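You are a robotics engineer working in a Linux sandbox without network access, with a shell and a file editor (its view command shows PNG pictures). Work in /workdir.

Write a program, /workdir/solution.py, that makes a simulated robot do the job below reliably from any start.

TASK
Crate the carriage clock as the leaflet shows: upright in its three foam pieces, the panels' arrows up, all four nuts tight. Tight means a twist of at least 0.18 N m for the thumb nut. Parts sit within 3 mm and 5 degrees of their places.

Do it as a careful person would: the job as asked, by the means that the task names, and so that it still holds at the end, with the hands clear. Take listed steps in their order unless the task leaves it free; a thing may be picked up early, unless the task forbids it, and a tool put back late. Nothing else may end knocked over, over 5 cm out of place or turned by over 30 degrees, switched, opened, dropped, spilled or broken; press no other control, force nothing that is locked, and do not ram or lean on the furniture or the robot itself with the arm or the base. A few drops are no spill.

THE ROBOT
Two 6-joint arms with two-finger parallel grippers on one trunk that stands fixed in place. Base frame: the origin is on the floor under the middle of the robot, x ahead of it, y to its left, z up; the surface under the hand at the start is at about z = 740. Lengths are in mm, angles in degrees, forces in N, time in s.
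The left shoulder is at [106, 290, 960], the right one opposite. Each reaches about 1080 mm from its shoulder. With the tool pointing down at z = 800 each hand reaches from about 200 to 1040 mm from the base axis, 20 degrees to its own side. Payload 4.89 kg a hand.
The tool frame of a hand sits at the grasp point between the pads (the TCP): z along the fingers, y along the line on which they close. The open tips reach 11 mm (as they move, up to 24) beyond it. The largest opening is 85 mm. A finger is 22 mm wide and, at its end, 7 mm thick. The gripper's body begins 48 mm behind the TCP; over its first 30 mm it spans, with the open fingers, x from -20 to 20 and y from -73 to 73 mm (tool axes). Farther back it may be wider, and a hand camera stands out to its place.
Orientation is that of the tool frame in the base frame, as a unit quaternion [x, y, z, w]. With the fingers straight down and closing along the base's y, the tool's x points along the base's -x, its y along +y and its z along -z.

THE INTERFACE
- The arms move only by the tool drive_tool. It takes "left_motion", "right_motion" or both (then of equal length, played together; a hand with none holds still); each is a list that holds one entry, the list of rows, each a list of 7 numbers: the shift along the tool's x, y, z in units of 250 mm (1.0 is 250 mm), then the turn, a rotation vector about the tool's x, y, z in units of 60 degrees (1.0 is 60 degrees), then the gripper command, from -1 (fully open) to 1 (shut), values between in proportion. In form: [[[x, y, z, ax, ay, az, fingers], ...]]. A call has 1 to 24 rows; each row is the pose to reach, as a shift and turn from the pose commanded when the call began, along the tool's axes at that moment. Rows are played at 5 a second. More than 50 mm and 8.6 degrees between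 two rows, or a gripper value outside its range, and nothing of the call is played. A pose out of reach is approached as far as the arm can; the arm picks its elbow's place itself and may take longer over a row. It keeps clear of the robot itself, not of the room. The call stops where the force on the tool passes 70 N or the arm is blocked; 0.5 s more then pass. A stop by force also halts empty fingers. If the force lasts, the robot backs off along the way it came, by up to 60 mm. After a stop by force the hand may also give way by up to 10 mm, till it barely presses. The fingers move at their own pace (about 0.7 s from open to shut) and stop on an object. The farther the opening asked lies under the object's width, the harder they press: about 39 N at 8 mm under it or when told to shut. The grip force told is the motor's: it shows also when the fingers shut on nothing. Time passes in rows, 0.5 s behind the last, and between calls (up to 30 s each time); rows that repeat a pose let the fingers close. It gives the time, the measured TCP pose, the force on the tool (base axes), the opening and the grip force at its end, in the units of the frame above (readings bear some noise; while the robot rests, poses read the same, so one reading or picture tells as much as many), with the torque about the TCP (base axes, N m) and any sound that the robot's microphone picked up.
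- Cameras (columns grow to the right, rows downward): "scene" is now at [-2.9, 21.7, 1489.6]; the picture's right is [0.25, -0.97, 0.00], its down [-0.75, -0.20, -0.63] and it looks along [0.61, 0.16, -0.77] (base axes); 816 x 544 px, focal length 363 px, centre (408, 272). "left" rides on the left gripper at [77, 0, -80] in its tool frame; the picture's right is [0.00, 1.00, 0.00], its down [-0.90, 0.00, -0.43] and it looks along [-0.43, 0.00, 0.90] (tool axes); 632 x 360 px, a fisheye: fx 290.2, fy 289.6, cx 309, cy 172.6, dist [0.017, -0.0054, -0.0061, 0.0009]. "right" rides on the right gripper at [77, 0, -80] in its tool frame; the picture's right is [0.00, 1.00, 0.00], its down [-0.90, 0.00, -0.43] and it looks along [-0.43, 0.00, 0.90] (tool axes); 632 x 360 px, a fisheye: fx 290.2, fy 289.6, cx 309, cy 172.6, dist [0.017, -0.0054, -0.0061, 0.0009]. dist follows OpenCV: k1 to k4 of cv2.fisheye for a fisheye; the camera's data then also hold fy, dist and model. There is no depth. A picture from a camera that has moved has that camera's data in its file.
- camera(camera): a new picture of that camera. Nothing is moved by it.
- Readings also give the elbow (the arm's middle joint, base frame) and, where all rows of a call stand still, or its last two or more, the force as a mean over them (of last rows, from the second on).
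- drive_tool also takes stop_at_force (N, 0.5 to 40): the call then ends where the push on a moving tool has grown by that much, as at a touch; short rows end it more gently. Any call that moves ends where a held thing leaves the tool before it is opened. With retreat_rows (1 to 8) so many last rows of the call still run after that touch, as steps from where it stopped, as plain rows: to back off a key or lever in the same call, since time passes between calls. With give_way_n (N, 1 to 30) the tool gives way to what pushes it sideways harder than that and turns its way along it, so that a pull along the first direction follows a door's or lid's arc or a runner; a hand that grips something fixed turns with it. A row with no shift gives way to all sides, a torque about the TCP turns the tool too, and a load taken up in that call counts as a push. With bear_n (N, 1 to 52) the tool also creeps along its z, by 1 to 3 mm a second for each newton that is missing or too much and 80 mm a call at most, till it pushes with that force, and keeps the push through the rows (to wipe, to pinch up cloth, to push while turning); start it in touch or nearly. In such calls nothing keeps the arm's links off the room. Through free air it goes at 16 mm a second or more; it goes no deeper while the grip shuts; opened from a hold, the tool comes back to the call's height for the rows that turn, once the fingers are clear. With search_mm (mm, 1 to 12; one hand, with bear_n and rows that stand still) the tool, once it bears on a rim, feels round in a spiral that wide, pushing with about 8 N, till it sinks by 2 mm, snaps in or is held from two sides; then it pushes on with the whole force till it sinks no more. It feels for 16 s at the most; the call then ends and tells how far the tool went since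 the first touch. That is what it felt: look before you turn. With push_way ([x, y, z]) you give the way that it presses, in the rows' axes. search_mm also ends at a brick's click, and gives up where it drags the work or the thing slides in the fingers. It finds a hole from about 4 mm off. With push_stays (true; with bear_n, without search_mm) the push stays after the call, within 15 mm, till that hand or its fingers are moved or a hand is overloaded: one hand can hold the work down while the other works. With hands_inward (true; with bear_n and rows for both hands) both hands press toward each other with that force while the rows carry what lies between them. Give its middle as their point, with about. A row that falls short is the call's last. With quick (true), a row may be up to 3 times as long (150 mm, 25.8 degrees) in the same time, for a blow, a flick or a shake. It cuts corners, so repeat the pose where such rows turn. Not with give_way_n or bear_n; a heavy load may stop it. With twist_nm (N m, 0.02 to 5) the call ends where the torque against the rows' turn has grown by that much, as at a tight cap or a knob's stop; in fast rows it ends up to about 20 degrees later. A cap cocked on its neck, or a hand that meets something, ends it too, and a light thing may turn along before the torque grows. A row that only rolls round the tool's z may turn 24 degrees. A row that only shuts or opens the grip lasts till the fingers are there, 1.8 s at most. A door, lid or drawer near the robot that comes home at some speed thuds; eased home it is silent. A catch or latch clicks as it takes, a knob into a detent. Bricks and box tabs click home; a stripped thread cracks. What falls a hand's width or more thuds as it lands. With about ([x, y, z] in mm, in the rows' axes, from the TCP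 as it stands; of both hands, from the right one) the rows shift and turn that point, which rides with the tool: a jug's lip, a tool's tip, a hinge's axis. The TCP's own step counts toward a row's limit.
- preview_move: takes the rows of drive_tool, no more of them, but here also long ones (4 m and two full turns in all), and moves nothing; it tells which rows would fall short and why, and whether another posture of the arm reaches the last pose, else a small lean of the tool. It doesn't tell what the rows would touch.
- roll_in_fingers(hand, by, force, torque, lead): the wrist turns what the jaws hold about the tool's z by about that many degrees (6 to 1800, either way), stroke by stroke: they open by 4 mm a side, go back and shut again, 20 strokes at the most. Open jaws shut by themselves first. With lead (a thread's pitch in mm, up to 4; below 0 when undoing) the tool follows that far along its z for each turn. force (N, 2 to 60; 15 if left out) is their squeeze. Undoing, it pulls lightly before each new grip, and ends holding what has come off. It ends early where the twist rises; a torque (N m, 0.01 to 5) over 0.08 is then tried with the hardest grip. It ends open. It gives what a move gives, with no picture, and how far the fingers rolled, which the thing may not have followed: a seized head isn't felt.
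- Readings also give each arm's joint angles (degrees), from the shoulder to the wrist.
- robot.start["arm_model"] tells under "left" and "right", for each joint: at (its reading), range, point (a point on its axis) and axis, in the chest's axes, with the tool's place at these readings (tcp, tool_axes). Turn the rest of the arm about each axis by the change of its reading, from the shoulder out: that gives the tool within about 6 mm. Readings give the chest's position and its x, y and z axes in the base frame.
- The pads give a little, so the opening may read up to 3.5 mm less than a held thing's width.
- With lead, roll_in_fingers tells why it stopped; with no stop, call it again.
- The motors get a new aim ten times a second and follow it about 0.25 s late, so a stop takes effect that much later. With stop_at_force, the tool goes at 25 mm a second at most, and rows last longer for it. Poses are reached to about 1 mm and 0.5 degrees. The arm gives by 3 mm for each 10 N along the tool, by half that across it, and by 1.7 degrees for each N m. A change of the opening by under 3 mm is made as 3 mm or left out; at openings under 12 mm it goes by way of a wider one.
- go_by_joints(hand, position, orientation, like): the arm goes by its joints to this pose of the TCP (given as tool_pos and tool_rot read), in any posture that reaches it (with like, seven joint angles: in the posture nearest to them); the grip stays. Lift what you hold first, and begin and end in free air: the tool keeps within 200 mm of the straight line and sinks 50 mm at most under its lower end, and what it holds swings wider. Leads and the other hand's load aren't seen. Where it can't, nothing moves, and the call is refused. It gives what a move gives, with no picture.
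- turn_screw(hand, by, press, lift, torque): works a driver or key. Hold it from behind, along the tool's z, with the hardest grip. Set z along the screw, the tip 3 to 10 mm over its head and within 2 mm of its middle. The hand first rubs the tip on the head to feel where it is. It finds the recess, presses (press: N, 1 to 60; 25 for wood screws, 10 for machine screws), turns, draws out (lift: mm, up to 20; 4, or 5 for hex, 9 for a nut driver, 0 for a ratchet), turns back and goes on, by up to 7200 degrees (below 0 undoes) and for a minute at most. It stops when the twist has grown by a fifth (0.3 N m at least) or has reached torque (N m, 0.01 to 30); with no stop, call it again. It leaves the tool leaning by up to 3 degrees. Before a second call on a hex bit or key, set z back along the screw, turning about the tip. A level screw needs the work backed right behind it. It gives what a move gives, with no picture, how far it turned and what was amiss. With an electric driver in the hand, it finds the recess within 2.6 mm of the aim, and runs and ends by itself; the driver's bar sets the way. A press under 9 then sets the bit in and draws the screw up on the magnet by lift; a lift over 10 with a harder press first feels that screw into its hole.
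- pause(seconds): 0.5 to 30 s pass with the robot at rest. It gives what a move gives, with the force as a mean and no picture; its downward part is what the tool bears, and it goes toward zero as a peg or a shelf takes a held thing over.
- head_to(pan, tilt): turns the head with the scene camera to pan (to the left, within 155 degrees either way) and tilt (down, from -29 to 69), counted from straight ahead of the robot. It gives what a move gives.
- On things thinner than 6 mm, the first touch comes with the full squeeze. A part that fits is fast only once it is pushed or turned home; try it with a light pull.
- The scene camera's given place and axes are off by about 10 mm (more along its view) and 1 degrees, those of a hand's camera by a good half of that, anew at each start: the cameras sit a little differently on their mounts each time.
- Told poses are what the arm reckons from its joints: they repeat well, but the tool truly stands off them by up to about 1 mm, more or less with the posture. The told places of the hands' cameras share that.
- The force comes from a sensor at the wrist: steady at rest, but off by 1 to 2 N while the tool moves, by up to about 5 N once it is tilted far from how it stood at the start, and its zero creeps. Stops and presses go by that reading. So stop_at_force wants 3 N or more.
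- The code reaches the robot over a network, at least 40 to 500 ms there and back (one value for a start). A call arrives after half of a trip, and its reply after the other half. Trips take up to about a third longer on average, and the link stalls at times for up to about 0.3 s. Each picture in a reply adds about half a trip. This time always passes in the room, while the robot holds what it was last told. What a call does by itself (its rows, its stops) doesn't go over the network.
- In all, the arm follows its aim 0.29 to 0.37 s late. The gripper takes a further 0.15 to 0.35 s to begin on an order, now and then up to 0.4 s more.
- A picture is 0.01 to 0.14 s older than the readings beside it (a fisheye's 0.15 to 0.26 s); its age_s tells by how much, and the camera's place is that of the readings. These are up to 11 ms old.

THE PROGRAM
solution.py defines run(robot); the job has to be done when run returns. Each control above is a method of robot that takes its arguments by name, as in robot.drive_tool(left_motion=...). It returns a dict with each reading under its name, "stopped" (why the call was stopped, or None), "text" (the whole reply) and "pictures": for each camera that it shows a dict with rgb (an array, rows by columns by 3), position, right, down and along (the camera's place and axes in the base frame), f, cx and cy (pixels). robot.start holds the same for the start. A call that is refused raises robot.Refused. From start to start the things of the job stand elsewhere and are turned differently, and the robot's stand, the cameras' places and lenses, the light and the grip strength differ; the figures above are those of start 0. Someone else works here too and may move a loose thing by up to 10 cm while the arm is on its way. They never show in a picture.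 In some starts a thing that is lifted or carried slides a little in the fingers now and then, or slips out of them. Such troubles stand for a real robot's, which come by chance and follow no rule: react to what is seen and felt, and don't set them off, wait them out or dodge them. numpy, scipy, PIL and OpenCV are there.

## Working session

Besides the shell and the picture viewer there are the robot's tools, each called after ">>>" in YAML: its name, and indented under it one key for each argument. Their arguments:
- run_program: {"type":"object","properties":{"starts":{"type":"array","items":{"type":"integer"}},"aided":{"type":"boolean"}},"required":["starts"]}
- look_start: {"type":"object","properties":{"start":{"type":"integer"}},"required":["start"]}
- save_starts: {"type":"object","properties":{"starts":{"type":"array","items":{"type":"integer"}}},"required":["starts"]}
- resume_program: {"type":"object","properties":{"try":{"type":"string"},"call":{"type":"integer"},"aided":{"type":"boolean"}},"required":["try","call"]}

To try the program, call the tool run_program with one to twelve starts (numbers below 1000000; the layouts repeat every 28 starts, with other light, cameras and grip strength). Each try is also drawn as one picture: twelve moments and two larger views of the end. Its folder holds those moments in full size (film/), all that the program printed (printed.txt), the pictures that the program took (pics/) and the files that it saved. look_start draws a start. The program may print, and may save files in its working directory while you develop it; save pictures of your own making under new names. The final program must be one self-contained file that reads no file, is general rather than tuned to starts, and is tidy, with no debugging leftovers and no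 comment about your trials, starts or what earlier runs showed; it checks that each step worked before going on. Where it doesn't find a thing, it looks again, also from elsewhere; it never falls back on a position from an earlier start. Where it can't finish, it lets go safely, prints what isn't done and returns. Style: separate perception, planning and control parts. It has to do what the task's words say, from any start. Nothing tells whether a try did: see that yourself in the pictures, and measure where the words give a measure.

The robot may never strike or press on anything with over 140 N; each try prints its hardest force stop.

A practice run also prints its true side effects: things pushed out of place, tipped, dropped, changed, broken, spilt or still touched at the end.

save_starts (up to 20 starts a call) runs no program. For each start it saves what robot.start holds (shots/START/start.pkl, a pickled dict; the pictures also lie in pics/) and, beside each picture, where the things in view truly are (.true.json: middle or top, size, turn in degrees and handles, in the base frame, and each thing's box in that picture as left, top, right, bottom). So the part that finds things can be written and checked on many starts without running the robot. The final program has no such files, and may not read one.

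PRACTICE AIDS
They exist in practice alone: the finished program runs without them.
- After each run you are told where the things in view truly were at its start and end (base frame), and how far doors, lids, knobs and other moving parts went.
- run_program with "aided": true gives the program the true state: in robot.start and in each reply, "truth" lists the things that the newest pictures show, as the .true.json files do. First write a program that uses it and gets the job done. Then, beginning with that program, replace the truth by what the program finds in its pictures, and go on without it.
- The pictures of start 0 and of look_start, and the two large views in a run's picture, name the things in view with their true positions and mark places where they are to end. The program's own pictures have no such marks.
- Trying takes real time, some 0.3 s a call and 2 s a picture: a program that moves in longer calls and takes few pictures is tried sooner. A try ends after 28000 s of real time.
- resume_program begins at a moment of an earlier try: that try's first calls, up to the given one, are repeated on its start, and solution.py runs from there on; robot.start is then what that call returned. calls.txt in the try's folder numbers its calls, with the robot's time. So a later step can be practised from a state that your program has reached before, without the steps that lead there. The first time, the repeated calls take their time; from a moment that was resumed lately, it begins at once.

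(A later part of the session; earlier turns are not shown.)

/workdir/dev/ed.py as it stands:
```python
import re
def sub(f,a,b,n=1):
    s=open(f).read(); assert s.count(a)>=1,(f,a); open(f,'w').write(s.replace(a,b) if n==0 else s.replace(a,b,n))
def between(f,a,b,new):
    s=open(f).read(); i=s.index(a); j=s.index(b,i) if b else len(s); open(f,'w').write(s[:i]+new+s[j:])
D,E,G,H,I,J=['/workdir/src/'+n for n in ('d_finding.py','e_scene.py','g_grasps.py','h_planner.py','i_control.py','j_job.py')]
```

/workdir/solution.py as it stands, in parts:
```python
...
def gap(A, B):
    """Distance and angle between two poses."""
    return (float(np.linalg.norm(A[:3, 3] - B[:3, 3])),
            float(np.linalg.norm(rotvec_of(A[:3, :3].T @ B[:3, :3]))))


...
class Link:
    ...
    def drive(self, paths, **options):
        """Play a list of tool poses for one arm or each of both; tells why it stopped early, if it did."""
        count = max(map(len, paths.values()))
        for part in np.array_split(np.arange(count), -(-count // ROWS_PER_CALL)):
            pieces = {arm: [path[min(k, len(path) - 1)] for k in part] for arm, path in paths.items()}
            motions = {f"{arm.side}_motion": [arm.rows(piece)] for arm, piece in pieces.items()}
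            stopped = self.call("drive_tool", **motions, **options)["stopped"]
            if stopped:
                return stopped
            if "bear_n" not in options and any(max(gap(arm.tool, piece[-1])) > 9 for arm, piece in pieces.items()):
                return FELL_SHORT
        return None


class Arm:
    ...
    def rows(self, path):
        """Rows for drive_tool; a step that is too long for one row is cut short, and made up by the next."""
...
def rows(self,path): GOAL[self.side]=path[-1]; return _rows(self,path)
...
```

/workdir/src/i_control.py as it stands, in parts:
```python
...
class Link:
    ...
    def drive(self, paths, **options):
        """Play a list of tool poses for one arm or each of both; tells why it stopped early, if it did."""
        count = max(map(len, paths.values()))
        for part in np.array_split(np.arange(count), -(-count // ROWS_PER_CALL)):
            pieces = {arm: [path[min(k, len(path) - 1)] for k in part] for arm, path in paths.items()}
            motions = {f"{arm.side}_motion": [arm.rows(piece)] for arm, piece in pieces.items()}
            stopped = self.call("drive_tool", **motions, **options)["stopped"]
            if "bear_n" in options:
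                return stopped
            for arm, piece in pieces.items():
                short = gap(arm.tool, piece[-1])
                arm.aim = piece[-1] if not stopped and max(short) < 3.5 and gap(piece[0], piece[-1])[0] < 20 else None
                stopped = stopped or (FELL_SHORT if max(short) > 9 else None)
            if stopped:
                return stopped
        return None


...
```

```bash
cd /workdir; cat > /tmp/e4.py <<'EOF'
from ed import *
sub(I, """            motions = {f"{arm.side}_motion": [arm.rows(piece)] for arm, piece in pieces.items()}
""", """            motions = {f"{arm.side}_motion": [arm.rows(piece)] for arm, piece in pieces.items()}
            slight = {arm: gap(arm.commanded, piece[-1])[0] < 25 for arm, piece in pieces.items()}
""")
sub(I, "arm.aim = piece[-1] if not stopped and max(short) < 3.5 and gap(piece[0], piece[-1])[0] < 20 else None",
 "arm.aim = piece[-1] if slight[arm] and not stopped and max(short) < 3.5 else None")
EOF
dev/py /tmp/e4.py; dev/mk; grep -n "STOP\|RESUME" solution.py | head; tail -60 solution.py; cat dev/mk
```

```text
built 2475 lines
2403:STOP=99; RESUME=''
2473:    if RESUME:
2474:        st=pickle.load(open(RESUME,'rb')); 
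2477:    if RESUME:
2489:    if 19-len(self.to_do)>=STOP: raise Unfinished('dev stop')
        note('   #%d'%NC[0],name[:5],h[0],opts,len(kw.get(h+'_motion',[[]])[0]),'t',r['t'],L(r[h+'_tool_pos']),'F'+L(r[h+'_force']),'w',r[h+'_grip_width'],r[h+'_finger_force'],stop[:150],extra or '',err,'M',r[h+'_ft_torque'])
    self.last=r
    return r
Link.call=call
_rows=Arm.rows
def rows(self,path): GOAL[self.side]=path[-1]; return _rows(self,path)
Arm.rows=rows
_look=Arm.look
def look(self):
    v=_look(self); NV[0]+=1; note('  view',NV[0],self.side[0])
    PENDING.append(('v%03d.pkl'%NV[0],self.link.last['pictures'][self.side],v,self.load)); return v
Arm.look=look
def wrap_method(cls,name,before=None,after=None):
    f=getattr(cls,name)
    def g(self,*a,**k):
        if before: before(self,*a,**k)
        try: r=f(self,*a,**k)
        except Setback as e:
            if name in('fetch','insert','check','stand_on_bench'): note('SETBACK',name,e)
            raise
        if after: after(self,r,*a,**k)
        return r
    setattr(cls,name,g)
def on_pack(job,slot):
    n=19-len(job.to_do); note('=====',n,slot.kind,'call',NC[0],'t',job.link.readings['t'],'real %.0f'%(time.time()-T0)); pickle.dump(snapshot(job),open('state_%02d.pkl'%n,'wb'))
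def on_fetch(job,p):
    note('== plan',p.part.kind,p.side,'slot' if p.slot else 'bench %s'%p.goal[:3,3],np.int_(p.part.centre),'tilt %.0f'%tilt_of(p.part.world),'lean',p.grasp.lean,'heading %.0f'%heading_of(p.pick),'open',p.opening_in,p.opening_out,'cost',getattr(job.planner,'cost',0))
def on_found(sc,r,*a,**k):
    note('FOUND lacking',{k:sc.lacking(k) for k in LOOKS if sc.lacking(k)},'low',[(b.kind,round(b.worth,2),tuple(np.int_(b.centre).tolist())) for b in sc.bodies if getattr(b,'worth',1)<SURE and not b.sits_on])
wrap_method(Job,'pack',on_pack); wrap_method(Job,'fetch',on_fetch)
for n in ('insert','check','stand_on_bench'): wrap_method(Job,n)
wrap_method(Scene,'begin',None,on_found); wrap_method(Scene,'search',None,on_found)
_init=Job.__init__
def init(self,robot):
    JOB[0]=self
    if RESUME:
        st=pickle.load(open(RESUME,'rb')); 
        for k in ('arm_model','chest position','chest axes'): robot.start.setdefault(k,st['start'][k])
    _init(self,robot); self.start0={k:v for k,v in robot.start.items() if k in('arm_model','chest position','chest axes')}
    if RESUME:
        s=self.scene; s.bodies=[Body(k,T) for k,T,_ in st['bodies']]; s.clutter,s.bare=st['clutter'],st['bare']
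        for b,(_,_,on) in zip(s.bodies,st['bodies']): b.sits_on=s.base if on else None
        for b,sl in zip(s.packed(),leaflet()): b.seat=sl.T; assert b.kind==sl.kind
        for h,a in self.arms.items(): a.mount.T,a.mount.tint=st['mounts'][h]; a.grip=st['grips'][h]
        self.arm=self.arms.get(st['arm']); self.to_do=self.to_do[-st['to_do']:]; self.surveys=st['surveys']; NC[0]=st['call']
        s.begin=lambda views:None; survey=self.survey
        def skip(): self.survey=survey
        self.survey=skip
Job.__init__=init
_pack=Job.pack
def pack(self,slot):
    if 19-len(self.to_do)>=STOP: raise Unfinished('dev stop')
    return _pack(self,slot)
Job.pack=pack
_run=run
def run(robot):
    try: _run(robot)
    except Exception:
        note(traceback.format_exc()); print(traceback.format_exc()[-600:])
    flush_views(); note('END t',JOB[0].link.readings['t'],'real %.0f'%(time.time()-T0)); pickle.dump(snapshot(JOB[0]),open('state_end.pkl','wb'))
#!/bin/bash
# mk [STOP] [RESUME state file] [extra.py]: traced dev build
cd /workdir; echo "STOP=${1:-99}; RESUME='${2}'" > /tmp/cfg.py; dev/py dev/build.py /tmp/cfg.py dev/trace.py $3
```

```bash
cd /workdir; cat src/c_camera.py
```

```text
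from b_shapes import *


# ======================================================================
# Perception: hand cameras and the fitting of shapes to their pictures
# ======================================================================

NOMINAL_MOUNT = pose((77.0, 0.0, -80.0), rot_z(90) @ rot_x(-25.55))

# Ranges of log red/green and log blue/green, both counted from the bench mat's, and of log brightness.
COLOURS = {
    "mat": ((-0.06, 0.06), (-0.06, 0.06), (4.2, 6.0)),
    "plywood": ((0.05, 0.55), (-0.65, -0.13), (3.0, 6.0)),
    "pine": ((0.20, 0.75), (-0.95, -0.33), (2.9, 6.0)),
    "mahogany": ((0.22, 0.65), (-0.52, -0.06), (3.4, 5.3)),
    "brass": ((-0.02, 0.60), (-1.70, -0.45), (3.0, 6.0)),
    "pink": ((0.16, 0.55), (0.00, 0.26), (4.3, 6.0)),
    "white": ((-0.01, 0.22), (-0.10, 0.12), (4.3, 6.0)),
    "paper": ((-0.05, 0.30), (-0.30, 0.12), (4.2, 6.0)),
    "black": ((-0.10, 0.20), (-0.08, 0.20), (2.4, 4.5)),
    "red": ((0.70, 3.00), (-0.40, 0.35), (2.8, 6.0)),
}


class Lens:
    """Projection of a pinhole or fisheye camera, from the data of one of its pictures."""

    def __init__(self, picture):
        self.focal = np.array([picture["f"], picture.get("fy", picture["f"])], float)
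        self.middle = np.array([picture["cx"], picture["cy"]], float)
        self.fisheye = picture.get("model") == "fisheye"
        self.dist = np.resize(np.append(picture.get("dist", []), np.zeros(4)), 4)
        self.size = np.array(picture["rgb"].shape[1::-1])

    def _radius(self, angle):
        if not self.fisheye:
            return np.tan(np.minimum(angle, 1.5))
        k, t = self.dist.tolist(), angle * angle
        return angle * (1 + t * (k[0] + t * (k[1] + t * (k[2] + t * k[3]))))

    def project(self, local):
        r = np.hypot(local[..., 0], local[..., 1]) + 1e-6
        scale = self._radius(np.minimum(np.arctan2(r, local[..., 2]), 1.5)) / r
        return local[..., :2] * scale[..., None] * self.focal.astype(local.dtype) + self.middle.astype(local.dtype)

    def rays(self, pixels):
        d = (np.asarray(pixels, float) - self.middle) / self.focal
        r = np.linalg.norm(d, axis=-1, keepdims=True) + 1e-9
        angles = np.linspace(0, 1.45, 400)
        angle = np.interp(r, self._radius(angles), angles)
        return np.concatenate([d / r * np.sin(angle), np.cos(angle)], -1)

    def covers(self, pixels, margin=4):
        inside = ((pixels > margin) & (pixels < self.size - 1 - margin)).all(-1)
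        return inside & (np.linalg.norm((pixels - self.middle) / self.focal, axis=-1) < 1.04)


class Mount:
    """Where a camera truly sits on its hand, and the tint in which it shows the bench mat."""

    def __init__(self):
        self.T = NOMINAL_MOUNT.copy()
        self.tint = np.zeros(3)


class View:
    """One picture of a hand camera, with the pose and opening of that hand."""

    def __init__(self, picture, mount, tool, opening):
        self.rgb = np.ascontiguousarray(picture["rgb"][..., :3], np.uint8)
        self.lens = Lens(picture)
        self.mount = mount
        self.opening = opening
        self._masks = {}
        left, _, right = np.linalg.svd(np.column_stack([picture[k] for k in ("right", "down", "along")]))
        self.tool = pose(tool[:3, 3], left @ right @ NOMINAL_MOUNT[:3, :3].T)

    @property
    def camera(self):
        return self.tool @ self.mount.T

    @cached_property
    def finger_boxes(self):
        boxes = hand_shape(round(self.opening)).boxes
        return boxes[boxes[:, 1, 2] > -80]

    @cached_property
    def tints(self):
        logs = np.log(cv2.GaussianBlur(self.rgb, (3, 3), 0).astype(np.float32) + 12)
        return np.dstack([logs[..., 0] - logs[..., 1], logs[..., 2] - logs[..., 1], logs.mean(2)])

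    def mask(self, colour):
        if colour not in self._masks:
            low, high = np.transpose(COLOURS[colour]) + self.mount.tint
            self._masks[colour] = cv2.inRange(self.tints, low, high) > 0
        return self._masks[colour]

    @cached_property
    def edge_maps(self):
        """For eight directions: how near each pixel is to a colour edge of that direction (0 to 255)."""
        smooth = cv2.GaussianBlur(np.sqrt(self.rgb.astype(np.float32) + 20) * 24, (0, 0), 1.0)
        dx, dy = cv2.Sobel(smooth, cv2.CV_32F, 1, 0), cv2.Sobel(smooth, cv2.CV_32F, 0, 1)
        xx, yy, xy = (dx * dx).sum(2), (dy * dy).sum(2), (dx * dy).sum(2)
        across, strength = 0.5 * np.arctan2(2 * xy, xx - yy), np.sqrt(np.hypot(xx - yy, 2 * xy))
        edges = cv2.Canny(*[(strength * f(across)).astype(np.int16) for f in (np.cos, np.sin)], 25, 50, L2gradient=True)
        maps = []
        for k in range(8):
            along = (edges > 0) & (np.abs(wrap(np.degrees(across) + 90 - 22.5 * k, 180)) < 20)
            distance = cv2.distanceTransform((~along).astype(np.uint8), cv2.DIST_L2, 3)
            maps.append((255 / (1 + (distance / 2.0) ** 2)).astype(np.uint8))
        return np.array(maps)

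    @cached_property
    def clear(self):
        """Mask of the pixels that are neither outside the lens's circle nor covered by the fingers."""
        width, height = self.lens.size
        pixels = grid_points(np.arange(0, height, 4) + 1.5, np.arange(0, width, 4) + 1.5)[:, ::-1]
        eye = self.mount.T[:3, 3]
        far = eye + 250 * self.lens.rays(pixels) @ self.mount.T[:3, :3].T
        free = self.lens.covers(pixels, 2) & ~rays_blocked(far, eye, grown(self.finger_boxes, 1.0))
        return np.kron(free.reshape(-(-height // 4), -1), np.ones((4, 4), bool))[:height, :width]

    def project(self, points):
        camera = self.camera.astype(points.dtype)
        return self.lens.project((points - camera[:3, 3]) @ camera[:3, :3])

    def cells(self, pixels):
        """Row and column indices of pixel positions; those beyond the picture fall on its rim."""
        return tuple(np.clip(np.rint(pixels[..., k]).astype(int), 0, self.lens.size[k] - 1) for k in (1, 0))

    def edge_nearness(self, pixels, along):
        direction = np.rint(np.arctan2(along[..., 1], along[..., 0]) * (8 / np.pi)).astype(int) % 8
        return self.edge_maps[(direction, *self.cells(pixels))] / np.float32(255)

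    def hits_plane(self, pixels, z):
        camera = self.camera
        rays = self.lens.rays(pixels) @ camera[:3, :3].T
        return camera[:3, 3] + rays * ((z - camera[2, 3]) / np.minimum(rays[..., 2:], -1e-3))


def sample(image, pixels):
    """Bilinear look-up of an image at an array of pixel positions."""
    flat = np.asarray(pixels, np.float32).reshape(-1, 2)
    padded = np.resize(flat, (max(1, -(-len(flat) // 1024)), 1024, 2))
    values = cv2.remap(image, padded, None, cv2.INTER_LINEAR, borderMode=cv2.BORDER_REPLICATE)
    return values.reshape(-1, *image.shape[2:])[:len(flat)].reshape(*pixels.shape[:-1], *image.shape[2:])


def rays_blocked(starts, eye, boxes, skip=1.5):
    """Which of the lines from the starts to the eye pass through any of the boxes."""
    way = (eye - starts).astype(np.float32)
    length = np.linalg.norm(way, axis=1, keepdims=True)
    slope = length / np.where(np.abs(way) < 1e-4, 1e-4, way)
    starts, boxes = starts.astype(np.float32), boxes.astype(np.float32)
    near, far = np.float32(skip), length
    for k in range(3):
        a = (boxes[:, 0, k] - starts[:, k, None]) * slope[:, k, None]
        b = (boxes[:, 1, k] - starts[:, k, None]) * slope[:, k, None]
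        near, far = np.maximum(near, np.minimum(a, b)), np.minimum(far, np.maximum(a, b))
    return (near < far).any(1)


def hidden(points, view, bodies, fingers=None):
    """Which points the view cannot see for the bodies and, if a margin is given for them, its own fingers."""
    eye = view.camera[:3, 3]
    blocked = np.zeros(len(points), bool)
    if not len(points):
        return blocked
    middle = points.mean(0)
    way, reach = middle - eye, np.linalg.norm(points - middle, axis=1).max()
    screens = [] if fingers is None else [(view.tool, grown(view.finger_boxes, fingers))]
    for body in bodies:
        T = body.pose_in(view)
        offset = apply(T, body.shape.centre) - eye
        along = np.clip(offset @ way / (way @ way), 0, 1)
        if np.linalg.norm(offset - along * way) < body.shape.radius + reach * along + 5:
            screens.append((T, body.shape.screens))
    for T, boxes in screens:
        back = inv(T)
        blocked |= rays_blocked(apply(back, points), apply(back, eye), boxes)
    return blocked


def visible_edges(body, view, others, spacing=2.5):
    """Edge points of a body that a view shows well: indices, places, pixels and pixel normals."""
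    shape, T, eye = body.shape, body.pose_in(view), view.camera[:3, 3]
    sight = apply(inv(T), eye) - shape.points
    distance = np.linalg.norm(sight, axis=1)
    sight /= distance[:, None]
    scale = view.lens.focal[0] / distance
    facing = np.einsum("nij,nj->ni", shape.normals, sight)
    thin = (facing.min(1) > 0) & ((facing * shape.face_widths).min(1) * scale < 3.0)
    across = np.cross(shape.tangents, sight)
    usable = ((facing.max(1) > 0.03) | (shape.bulge != 0)) & ~thin & (np.linalg.norm(across, axis=1) > 0.25)
    index = np.flatnonzero(usable)
    index = index[::max(1, int(spacing / (3.0 * scale.mean())))]
    local = shape.points[index] + shape.bulge[index, None] * unit(across[index])
    points = apply(T, local)
    pixels = view.project(points)
    keep = view.lens.covers(pixels)
    probes = apply(T, local + 0.4 * shape.normals[index].sum(1))[keep]
    screens = [body] + [other for other in others if other is not body]
    keep[keep] = ~hidden(probes, view, screens, {"fingers": None, "panel": 1.0 - 1.3 * body.on_hand}.get(body.kind, 1.0))
    index, points, pixels = index[keep], points[keep], pixels[keep]
    along = unit(view.project(points + 0.5 * shape.tangents[index] @ T[:3, :3].T) - pixels)
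    return index, points, pixels, along[:, ::-1] * (-1, 1)


def find_steps(view, pixels, normals, reach):
    """The three best colour steps across each edge point: offsets (pixels) and strengths."""
    offsets = np.arange(-reach - 2, reach + 2.1, 0.5)
    lines = pixels[:, None] + offsets[:, None] * normals[:, None]
    along = (normals[:, ::-1] * (-1, 1))[:, None]
    strips = [sample(view.rgb, lines + t * along).astype(np.float32) for t in (-1.3, 0.0, 1.3)]
    profile = (strips[0] + strips[1] + strips[2]) / 3
    slope = np.linalg.norm(ndimage.gaussian_filter1d(profile, 1.3, axis=1, order=1), axis=2) * 2
    sideways = np.linalg.norm(ndimage.gaussian_filter1d(strips[2] - strips[0], 1.3, axis=1), axis=2) / 2.6
    before, middle, after = slope[:, 2:-4], slope[:, 3:-3], slope[:, 4:-2]
    strength = (middle - 1.2 * sideways[:, 3:-3]) / np.sqrt((profile[:, 3:-3].mean(2) + 25) / 150)
    strength = np.where((middle > before) & (middle >= after), np.maximum(strength, 0), 0)
    fine = offsets[3:-3] + 0.25 * (after - before) / np.maximum(2 * middle - before - after, 1e-3)
    best = np.argsort(-strength * np.exp(-0.5 * (offsets[3:-3] / (reach + 1)) ** 2), axis=1)[:, :3]
    return np.take_along_axis(fine, best, 1), np.take_along_axis(strength, best, 1)


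def step_weight(strength):
    return strength ** 2 / (strength ** 2 + 6.0 ** 2)


@dataclass
class EdgeMatch:
    """Colour steps found near the edges of one body in one view."""
    body: Body
    view: View
    index: np.ndarray
    points: np.ndarray
    gradient: np.ndarray     # pixels across the edge for each mm that its point moves
    offsets: np.ndarray
    strengths: np.ndarray

    def agreement(self, tolerance=1.0):
        return (step_weight(self.strengths) * np.exp(-0.5 * (self.offsets / tolerance) ** 2)).max(1)


def match_edges(body, view, others, reach):
    index, points, pixels, normals = visible_edges(body, view, others)
    if len(index) < 3:
        return None
    moved = view.project(points[:, None] + 0.1 * np.eye(3))
    gradient = np.einsum("nkj,nj->nk", moved - pixels[:, None], normals) / 0.1
    return EdgeMatch(body, view, index, points, gradient, *find_steps(view, pixels, normals, reach))


def twist_pose(twist):
    return pose(twist[:3], spin(twist[3:]))


def twist_between(A, B):
    D = inv(A) @ B
    return np.concatenate([D[:3, 3], rotvec_of(D)])


def twist_rows(T, points, gradient):
    """How pixel offsets change with a small shift (mm) and turn (degrees) of the frame T."""
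    local = gradient @ T[:3, :3]
    return np.hstack([local, np.radians(np.cross(apply(inv(T), points), local))])


# How far a pose is expected to lie from its first guess: x, y, z (mm), then turns (degrees).
RESTING = (30, 30, 0.5, 0.05, 0.05, 20)
FREE = (20, 20, 20, 20, 20, 20)
MOUNT_SPREAD = (5, 5, 5, 1, 1, 1)
ARM_SPREAD = (0.25, 0.25, 0.25, 0.03, 0.03, 0.03)


def fit(free, views, others=(), fixed=(), reaches=(8, 5, 3, 2), arm_spread=None):
    """Move bodies and mounts until the bodies' edges lie on colour steps in the views.

    free maps each body or mount to its expected spread (or covariance). Fixed bodies are matched but stay;
    the others only hide things. With arm_spread each view's pose may give a little, too.
    Sets each body's support: the share of its visible edges that the pictures confirm.
    """
    free = dict(free)
    bodies = [b for b in free if isinstance(b, Body)] + list(fixed)
    screens = bodies + [b for b in others if b not in bodies]
    if arm_spread is not None:
        free.update({view: arm_spread for view in views})
    name = {item: "tool" if isinstance(item, View) else "T" for item in free}
    guess = {item: getattr(item, name[item]).copy() for item in free}
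    column = {item: 6 * k for k, item in enumerate(free)}
    stiffness = block_diag(*[np.linalg.inv(np.diag(np.square(s, dtype=float)) if np.ndim(s) == 1 else s)
                             for s in free.values()])

    def matches_at(reach):
        pairs = [(b, v) for v in views for b in bodies if b.only_in in (None, v)]
        return [m for m in (match_edges(b, v, screens, reach) for b, v in pairs) if m]

    for reach in reaches:
        terms = []
        for m in matches_at(reach):
            frames = [(m.body, m.body.pose_in(m.view), 1), (m.view.mount, m.view.camera, -1)]
            if not m.body.on_hand:
                frames.append((m.view, m.view.tool, -1))
            if m.body.sits_on:
                frames.append((m.body.sits_on, m.body.sits_on.T, 1))
            frames = [f for f in frames if f[0] in free]
            if frames:
                terms.append((m, np.concatenate([column[item] + np.arange(6) for item, _, _ in frames]),
                              np.hstack([sign * twist_rows(T, m.points, m.gradient) for _, T, sign in frames])))
        away = np.concatenate([twist_between(guess[item], getattr(item, name[item])) for item in free])
        step = np.zeros(len(away))
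        for scale in np.geomspace(0.7 * reach, max(0.6, 0.2 * reach), 4):
            H, b = stiffness.copy(), -stiffness @ away
            for m, columns, J in terms:
                misfit = (m.offsets - (J @ step[columns])[:, None]) / scale
                weights = step_weight(m.strengths) * np.exp(-0.5 * misfit ** 2)
                pick = np.arange(len(J)), weights.argmax(1)
                weighted = J.T * weights[pick]
                H[np.ix_(columns, columns)] += weighted @ J
                b[columns] += weighted @ m.offsets[pick]
            step = np.linalg.solve(H, b)
        for item, k in column.items():
            setattr(item, name[item], getattr(item, name[item]) @ twist_pose(step[k:k + 6]))

    matches = matches_at(2)
    for body in bodies:
        votes = np.concatenate([m.agreement() for m in matches if m.body is body] + [np.zeros(5)])
        body.support = float(votes.mean())
    return matches


def edge_votes(shape, candidates, view, count=48, mask=None):
    """For a stack of poses: summed edge nearness of the edge points that face a view, and their number."""
    pick = shape.samples[:count]
    local = (inv(view.camera) @ candidates).astype(np.float32)
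    turn = local[:, :3, :3].transpose(0, 2, 1)
    points = shape.points[pick].astype(np.float32) @ turn + local[:, None, :3, 3]
    facing = np.zeros(points.shape[:2], bool)
    for side in range(2):
        facing |= np.einsum("npk,npk->np", shape.normals[pick, side].astype(np.float32) @ turn, points) < 0
    pixels = view.lens.project(points)
    along = view.lens.project(points + shape.tangents[pick].astype(np.float32) @ turn) - pixels
    seen = facing & (view.clear if mask is None else mask)[view.cells(pixels)]
    return (view.edge_nearness(pixels, along) * seen).sum(1), seen.sum(1)


def colour_share(points, views, colour):
    """For each set of points in a stack: how often the views show them in a colour, of the times they can."""
    hits, seen = 0, 1e-3
    for view in views:
        cells = view.cells(view.project(points.astype(np.float32)))
        hits = hits + (view.mask(colour)[cells] & view.clear[cells]).sum(-1)
        seen = seen + view.clear[cells].sum(-1)
    return hits / seen


def calibrate_tint(views):
    """The commonest light tint under the cameras is the bench mat's."""
    tints = []
    for view in views:
        spots = grid_points(np.arange(480, 680, 8.0), view.camera[1, 3] + np.arange(-250, 250, 8.0), [TABLE_Z])
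        cells = view.cells(view.project(spots))
        tints.append(view.tints[cells][view.clear[cells]])
    tints = np.vstack(tints)
    levels = np.arange(-0.3, 0.2, 0.01)
    counts = ndimage.gaussian_filter(np.histogram2d(*tints[tints[:, 2] > 4.4, :2].T, levels)[0], 2)
    views[0].mount.tint[:2] = levels[list(np.unravel_index(counts.argmax(), counts.shape))] + 0.005


def calibrate_on_fingers(views):
    """Set the mount of one hand's camera so that the finger pads fall on their pictures."""
    mount = views[0].mount
    pads = [Body("fingers", pose(), True, pad_shape(view.opening), only_in=view) for view in views]
    shifts = grid_points(np.arange(-12, 12.1, 1.5), np.arange(-12, 12.1, 1.5), np.arange(-18, 18.1, 2))
    shifts = shifts @ mount.T[:3, :3].T
    votes = sum(edge_votes(pad.shape, view.tool @ poses(-shifts, np.eye(3)), view, 80, np.ones_like(view.clear))[0]
                for pad, view in zip(pads, views))
    mount.T = shifted(mount.T, shifts[votes.argmax()])
    fit({mount: MOUNT_SPREAD}, views, fixed=pads, reaches=(6, 4, 3, 2))
    for view in views:
        del view.clear
    return pads
```

```bash
cd /workdir; cat src/d_finding.py
```

```text
from c_camera import *


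# ======================================================================
# Perception: finding the parts
# ======================================================================

def picture_lines(view):
    """The straight edges in a picture, as pairs of rays in the camera's frame."""
    focal, middle = view.lens.focal[0], np.array([440.0, 250.0])
    flat = grid_points(np.arange(2 * middle[1]), np.arange(2 * middle[0]))[:, ::-1] - middle
    source = view.lens.project(np.column_stack([flat, np.full(len(flat), focal)]).astype(np.float32))
    straight = cv2.remap(view.rgb, source.reshape(int(2 * middle[1]), -1, 2), None, cv2.INTER_LINEAR)
    detector = cv2.createLineSegmentDetector()
    found = [detector.detect((np.sqrt(straight[..., k] + 12.0) * 15.5).astype(np.uint8))[0] for k in (0, 2)]
    ends = np.concatenate([f.reshape(-1, 2, 2) for f in found if f is not None] + [np.zeros((0, 2, 2))]) - middle
    rays = unit(np.concatenate([ends, np.full((len(ends), 2, 1), focal)], 2))
    long = np.linalg.norm(rays[:, 0] - rays[:, 1], axis=1) * focal > 12
    return rays[long & view.clear[view.cells(view.lens.project(rays.mean(1)))]]


def points_along(lines, count):
    shares = np.linspace(0, 1, 2 * count + 1)[1::2, None]
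    return lines[:, :1] * (1 - shares) + lines[:, 1:] * shares


def line_votes(lines, views):
    """How many of the views show an edge along each line in space."""
    points = points_along(lines.astype(np.float32), 6)
    votes = np.zeros(len(lines))
    for view in views:
        pixels = view.project(points)
        nearness = view.edge_nearness(pixels, np.gradient(pixels, axis=1)) * view.clear[view.cells(pixels)]
        votes += np.clip(2.5 * nearness.mean(1) - 1, 0, 1)
    return votes


def space_lines(views):
    """Straight edges over the bench, as pairs of points: each is cut by two views and confirmed by more."""
    eyes = np.array([view.camera[:3, 3] for view in views])
    rays = [picture_lines(view) @ view.camera[:3, :3].T for view in views]
    normals = [unit(np.cross(r[:, 0], r[:, 1])) for r in rays]
    found = []
    for a, eye in enumerate(eyes):
        near = np.argsort(np.linalg.norm(eyes - eye, axis=1))[1:10]
        lines, owners = [np.zeros((0, 2, 3))], [np.zeros(0, int)]
        for b in near[:5]:
            slopes = np.einsum("aek,bk->abe", rays[a], normals[b])
            ranges = (normals[b] @ (eyes[b] - eye))[:, None] / np.where(np.abs(slopes) > 0.06, slopes, np.inf)
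            heights = eye[2] + ranges * rays[a][:, None, :, 2]
            i, j = np.nonzero(((ranges > 100) & (ranges < 800) & (heights > TABLE_Z - 6)).all(2))
            cut = eye + ranges[i, j, :, None] * rays[a][i]
            way = rays[b][j, 1] - rays[b][j, 0]
            shares = np.einsum("nek,nk->ne", unit(cut - eyes[b]) - rays[b][j, :1], way) / (way * way).sum(1)[:, None]
            overlap = np.diff(np.clip(shares, 0, 1))[:, 0] > 0.4 * np.maximum(np.ptp(shares, axis=1), 1)
            lines.append(cut[overlap])
            owners.append(i[overlap])
        lines, owners = np.concatenate(lines), np.concatenate(owners)
        votes = line_votes(lines, [views[b] for b in near])
        order = np.argsort(-votes)
        best = order[np.unique(owners[order], return_index=True)[1]]
        found += [(votes[k], lines[k]) for k in best if votes[k] > min(2.4, 0.7 * len(near))]
    lines = np.array([line for _, line in sorted(found, key=lambda f: -f[0])]).reshape(-1, 2, 3)
    return lines[distinct(np.hstack([lines.mean(1), np.abs(lines[:, 1] - lines[:, 0]) / 2]), 3.0)]


def distinct(points, radius):
    """Indices of the points that have no earlier one within a radius."""
    pairs = cKDTree(points).query_pairs(radius, output_type="ndarray")
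    return np.setdiff1d(np.arange(len(points)), pairs[:, 1])


@dataclass
class Look:
    """How a kind of thing looks, how many there are, and on what heights over the bench it is kept."""
    count: int
    colour: str
    rests: tuple = (0.0,)
    spread: tuple = RESTING
    mark: tuple = None       # a box that is white on one side only: the dial, the label
    doubt: float = 0.03      # how much merit a wrong pose can gain from reflections and shadows


LOOKS = {
    "base": Look(1, "plywood"),
    "cradle": Look(1, "black"),
    "collar": Look(1, "white"),
    "pad": Look(1, "pink"),
    "clock": Look(1, "brass", mark=block(24, 0, 26, 50, y=-22.5), doubt=0.12),
    "top": Look(1, "plywood", mark=block(76, 30, 6, 6, y=-32)),
    "bar": Look(2, "mahogany"),
    "post": Look(4, "pine", (0.0, 8.0)),
    "panel": Look(4, "plywood", (6.0,), (8, 8, 0.7, 4, 0.5, 5)),
    "rack": Look(1, "plywood"),
    "pegboard": Look(1, "plywood"),
    "nut": Look(4, "red", doubt=0.07),
}
LIKELY, SURE = 0.45, 0.58      # merits of a find


def frames_along(ways, hints):
    """Rotations with their x along the ways and their y nearest to the hints."""
    x = unit(ways)
    y = unit(hints - x * (x * hints).sum(-1, keepdims=True))
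    return np.stack([x, y, np.cross(x, y)], -1)


def place_all(stack, points):
    return points @ stack[:, :3, :3].transpose(0, 2, 1) + stack[:, None, :3, 3]


def guesses_on_lines(shape, lines, roll_step):
    """Poses that lay an edge of a shape along a line, from one of its ends."""
    ridges = np.array(shape.ridges)
    ridges = np.concatenate([ridges, ridges[:, [1, 0, 2]]])
    lines = np.concatenate([lines, lines[:, ::-1]])
    sizes, lengths = (np.linalg.norm(a[:, 1] - a[:, 0], axis=1) for a in (ridges, lines))
    i, j = np.nonzero((sizes > 22) & (lengths[:, None] > 0.45 * sizes) & (lengths[:, None] < sizes + 8))
    ours = frames_along(ridges[:, 1] - ridges[:, 0], ridges[:, 2]).transpose(0, 2, 1)
    theirs = frames_along(lines[:, 1] - lines[:, 0], np.array([0.01, 0.0, 1.0]))
    for roll in range(0, 360, roll_step):
        rots = (theirs @ rot_x(roll))[i] @ ours[j]
        yield poses(lines[i, 0] - np.einsum("nab,nb->na", rots, ridges[j, 0]), rots)


def guesses_for_nuts(views, highest):
    """Poses of a nut, flat and tipped, wherever the views agree on red."""
    eyes = np.array([view.camera[:3, 3] for view in views])
    spots = [np.zeros((0, 3))]
    for view in views:
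        pixels = np.argwhere(cv2.erode((view.mask("red") & view.clear).astype(np.uint8), np.ones((5, 5))))[::5, ::-1]
        spots += [view.hits_plane(pixels, z) for z in np.arange(TABLE_Z + 7, highest + 15, 7)]
    spots = np.unique(np.rint(np.concatenate(spots) / 3.5), axis=0) * 3.5
    spots = spots[np.linalg.norm(spots[:, None, :2] - eyes[:, :2], axis=2).min(1) < 300]
    spots = spots[colour_share(spots[:, None] + grid_points((-5, 5), (-5, 5), (0,)), views, "red") > 0.6]
    for tip, heading in [(0, 0)] + list(itertools.product(range(25, 180, 22), range(0, 360, 30))):
        rot = rot_z(heading) @ rot_y(tip)
        yield poses(spots - rot @ SHAPES["nut"].centre, rot)


def heights_of(shape, stack):
    """How far a shape's lowest corner lies over the bench in each pose."""
    return (stack[:, 2, :3] @ shape.hull.T).min(1) + stack[:, 2, 3] - TABLE_Z


def is_upright(T):
    return T[..., 2, 2] > math.cos(math.radians(8))


def set_down(kind, stack):
    """Poses that are nearly those of a thing as it is kept, made so exactly; and which these are."""
    shape, rests = SHAPES[kind], np.array(LOOKS[kind].rests)
    if kind == "post":
        stack = np.where(stack[:, 2:3, 2:3] < 0, stack @ END_OVER_END, stack)
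    misfit = stack[:, 2, 3, None] + shape.bounds[0, 2] - TABLE_Z - rests
    kept = is_upright(stack) & (np.abs(misfit).min(1) < 9)
    level = stack.copy()
    level[:, :3, :3] = frames_along(stack[:, :3, 0] * (1, 1, 0), np.cross(UP, stack[:, :3, 0]))
    level[:, :3, 3] += (stack[:, :3, :3] - level[:, :3, :3]) @ (shape.bounds[1] * UP)
    level[:, 2, 3] = TABLE_Z + rests[np.abs(misfit).argmin(1)] - shape.bounds[0, 2]
    return np.where(kept[:, None, None], level, stack), kept


def inside_share(points, bodies, margin):
    """For each set of points in a stack: the share that lies in the bodies, or within a margin of them."""
    flat = points.reshape(-1, 3)
    inside = np.zeros(len(flat), bool)
    for body in bodies:
        local = apply(inv(body.world), flat)
        near = within(local, body.shape.bounds, margin)
        inside[near] |= box_distance(local[near], body.shape.solids) < margin
    return inside.reshape(points.shape[:-1]).mean(-1)


def mean_edge_votes(shape, stack, views, count=48):
    votes, seen = np.zeros(len(stack)), np.full(len(stack), count / 2)
    for view in views:
        near = np.linalg.norm(stack[:, :2, 3] - view.camera[:2, 3], axis=1) < 340
        more = edge_votes(shape, stack[near], view, count)
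        votes[near] += more[0]
        seen[near] += more[1]
    return votes / seen


def climb(body, views, spread, rounds=(1.0, 0.6, 0.3), count=300, riders=()):
    """Move a body to the pose with the most edge votes among random ones around it, ever nearer."""
    random = np.random.default_rng(1)
    pivot = pose(body.shape.centre)
    shapes = [(body.shape, pose())] + [(rider.shape, rider.T) for rider in riders]
    for scale in rounds:
        twists = random.normal(size=(count, 6)) * spread * scale * (np.arange(count) > 0)[:, None]
        moves = pivot @ poses(twists[:, :3], spin(twists[:, 3:])) @ inv(pivot)
        votes = sum(edge_votes(shape, body.pose_in(view) @ moves @ T, view, 90)[0]
                    for view in views for shape, T in shapes)
        body.T = body.T @ moves[votes.argmax()]


def best_views(body, views, count):
    """The nearest of the views that show most of a body."""
    def worth(view):
        shown = view.clear[view.cells(view.project(apply(body.world, body.shape.inner[:20])))].mean()
        return shown / np.linalg.norm(body.centre - view.camera[:3, 3])
    return sorted(views, key=worth, reverse=True)[:count]


def shown_share(body, view, others):
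    """How much of a body a view should show."""
    points = apply(body.world, body.shape.inner[:30])
    others = [other for other in others if other is not body]
    return (view.clear[view.cells(view.project(points))] & ~hidden(points, view, others)).mean()


def seen_share(points, colour, views, others):
    """Like colour_share for one set of points, without those that other bodies hide."""
    hits, seen = 0, 3
    for view in views:
        cells = view.cells(view.project(points))
        shown = view.clear[cells] & ~hidden(points, view, others)
        hits, seen = hits + (view.mask(colour)[cells] & shown).sum(), seen + shown.sum()
    return hits / seen


def merit(body, views, others, colour_needed=0.77):
    """How well edges and colour speak for a body that was just fitted."""
    points = apply(body.pose_in(views[0]), body.shape.inner[:60])
    others = [other for other in others if other is not body]
    return body.support * min(1.0, seen_share(points, LOOKS[body.kind].colour, views, others) / colour_needed)


def turn_right_way(body, views, others):
    """Of the quarter turns about a body's own axis, take the one that its grooves or marks speak for."""
    mark = LOOKS[body.kind].mark
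    if body.kind != "post" and not mark:
        return
    others = [other for other in others if other is not body]
    turns = [Body(body.kind, body.world @ pose(rot=rot_z(turn))) for turn in range(0, 360, 90)]
    worth = []
    for turned in turns:
        fit({}, views, others, [turned], reaches=())
        worth.append(turned.support)
        if mark:
            spots = apply(turned.T, grid_points(*[np.linspace(*ends, 4) for ends in np.reshape(mark, (3, 2))]))
            plain = seen_share(spots, LOOKS[body.kind].colour, views, others + [turned])
            worth[-1] += seen_share(spots, "paper", views, others + [turned]) - plain
    best = int(np.argmax(worth))
    body.T, body.support = body.T @ pose(rot=rot_z(90 * best)), turns[best].support


class Finder:
    """Finds things in a set of views."""

    def __init__(self, views):
        self.views = views
        self.lines = space_lines(views)

    def guesses(self, kind, known, anyhow):
        """Likely poses, the best first: as things are kept, or lying anyhow and anywhere."""
        shape, colour = SHAPES[kind], LOOKS[kind].colour
        highest = 190 if anyhow else 20
        tumbles = anyhow or kind in ("post", "nut")
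        if kind == "nut":
            stacks = guesses_for_nuts(self.views, TABLE_Z + highest)
        else:
            points = points_along(self.lines, 4)
            around = points[:, None] + grid_points((-4, 4), (-4, 4), (0,))[:, None]
            fresh = inside_share(points, known, 3.0) < 0.7
            fresh &= colour_share(around, self.views, colour).max(1) > 0.4
            stacks = guesses_on_lines(shape, self.lines[fresh], 15 if tumbles else 90)
        likely = []
        for stack in stacks:
            stack, kept = set_down(kind, stack)
            heights = heights_of(shape, stack)
            stack = stack[kept | tumbles & (heights > -5) & (heights < highest)]
            likely.append(stack)
        stack = np.concatenate(likely)
        stack = stack[np.unique(np.rint(self.signature(shape, stack) / 3), axis=0, return_index=True)[1]]
        worth = mean_edge_votes(shape, stack, self.views, 16)
        stack = stack[np.argsort(-worth)[:6000]]
        points = place_all(stack, shape.inner[:16])
        worth = mean_edge_votes(shape, stack, self.views, 64) * colour_share(points, self.views, colour) ** 0.5
        stack = stack[np.argsort(-worth * (inside_share(points, known, -1.0) < 0.2))[:1500]]
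        return stack[distinct(self.signature(shape, stack), 5.0)]

    @staticmethod
    def signature(shape, stack):
        """Numbers that are alike for poses that fill the same room."""
        arms = stack[:, :3, :3] * (shape.bounds[1] - shape.centre)
        spread = (arms @ arms.transpose(0, 2, 1))[:, [0, 1, 2, 0, 0, 1], [0, 1, 2, 1, 2, 2]] / shape.radius
        twist = (np.abs(arms[:, :2]).sum(2) if shape.ridges else np.zeros((len(stack), 0)))
        return np.hstack([place_all(stack, shape.centre[None])[:, 0], spread, twist])

    def settle(self, body, known, colour_needed=0.77):
        """Fit a guess to the views; tells its merit."""
        views = best_views(body, self.views, 6)
        for reaches in ((5, 3), (3, 2)):
            level, kept = set_down(body.kind, body.T[None])
            body.T = level[0]
            spread = LOOKS[body.kind].spread if kept[0] else FREE
            if reaches[0] > 3:
                climb(body, views, np.minimum(spread, (4, 4, 4, 3, 3, 3)))
            else:
                turn_right_way(body, views, known)
            fit({body: spread}, views, known, reaches=reaches)
        return merit(body, views, known, colour_needed)

    def find(self, kind, count, known, least, anyhow=False):
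        """Up to so many bodies of a kind that are not among the known ones and have some merit."""
        tried = []

        def clashes(body, bodies):
            return inside_share(apply(body.T, body.shape.inner[:40])[None], bodies, 0.5)[0] > 0.25

        for T in self.guesses(kind, known, anyhow):
            sure = [body for worth, body in tried if worth > SURE]
            if len(sure) >= count and len(tried) > count + 1 or len(tried) > 8 + 3 * count:
                break
            body = Body(kind, T)
            if not clashes(body, sure):
                tried.append((self.settle(body, known + sure), body))
        found = []
        self.tried = tried  # dev
        for worth, body in sorted(tried, key=lambda t: -t[0]):
            if worth > least and len(found) < count and not clashes(body, known + found):
                found.append(body)
                body.worth = worth  # dev
        return found

    def add_missing(self, bodies, kinds, least, anyhow=False):
        """Add to a list of bodies what it lacks of some kinds."""
        for kind in kinds:
            lacking = LOOKS[kind].count - sum(body.kind == kind for body in bodies)
            if lacking > 0:
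                bodies += self.find(kind, lacking, bodies, least, anyhow)
```

```bash
cd /workdir; dev/py -c "import ast;ast.parse(open('solution.py').read())"; cp -r src /tmp/src_019
```

```text
(no output)
```

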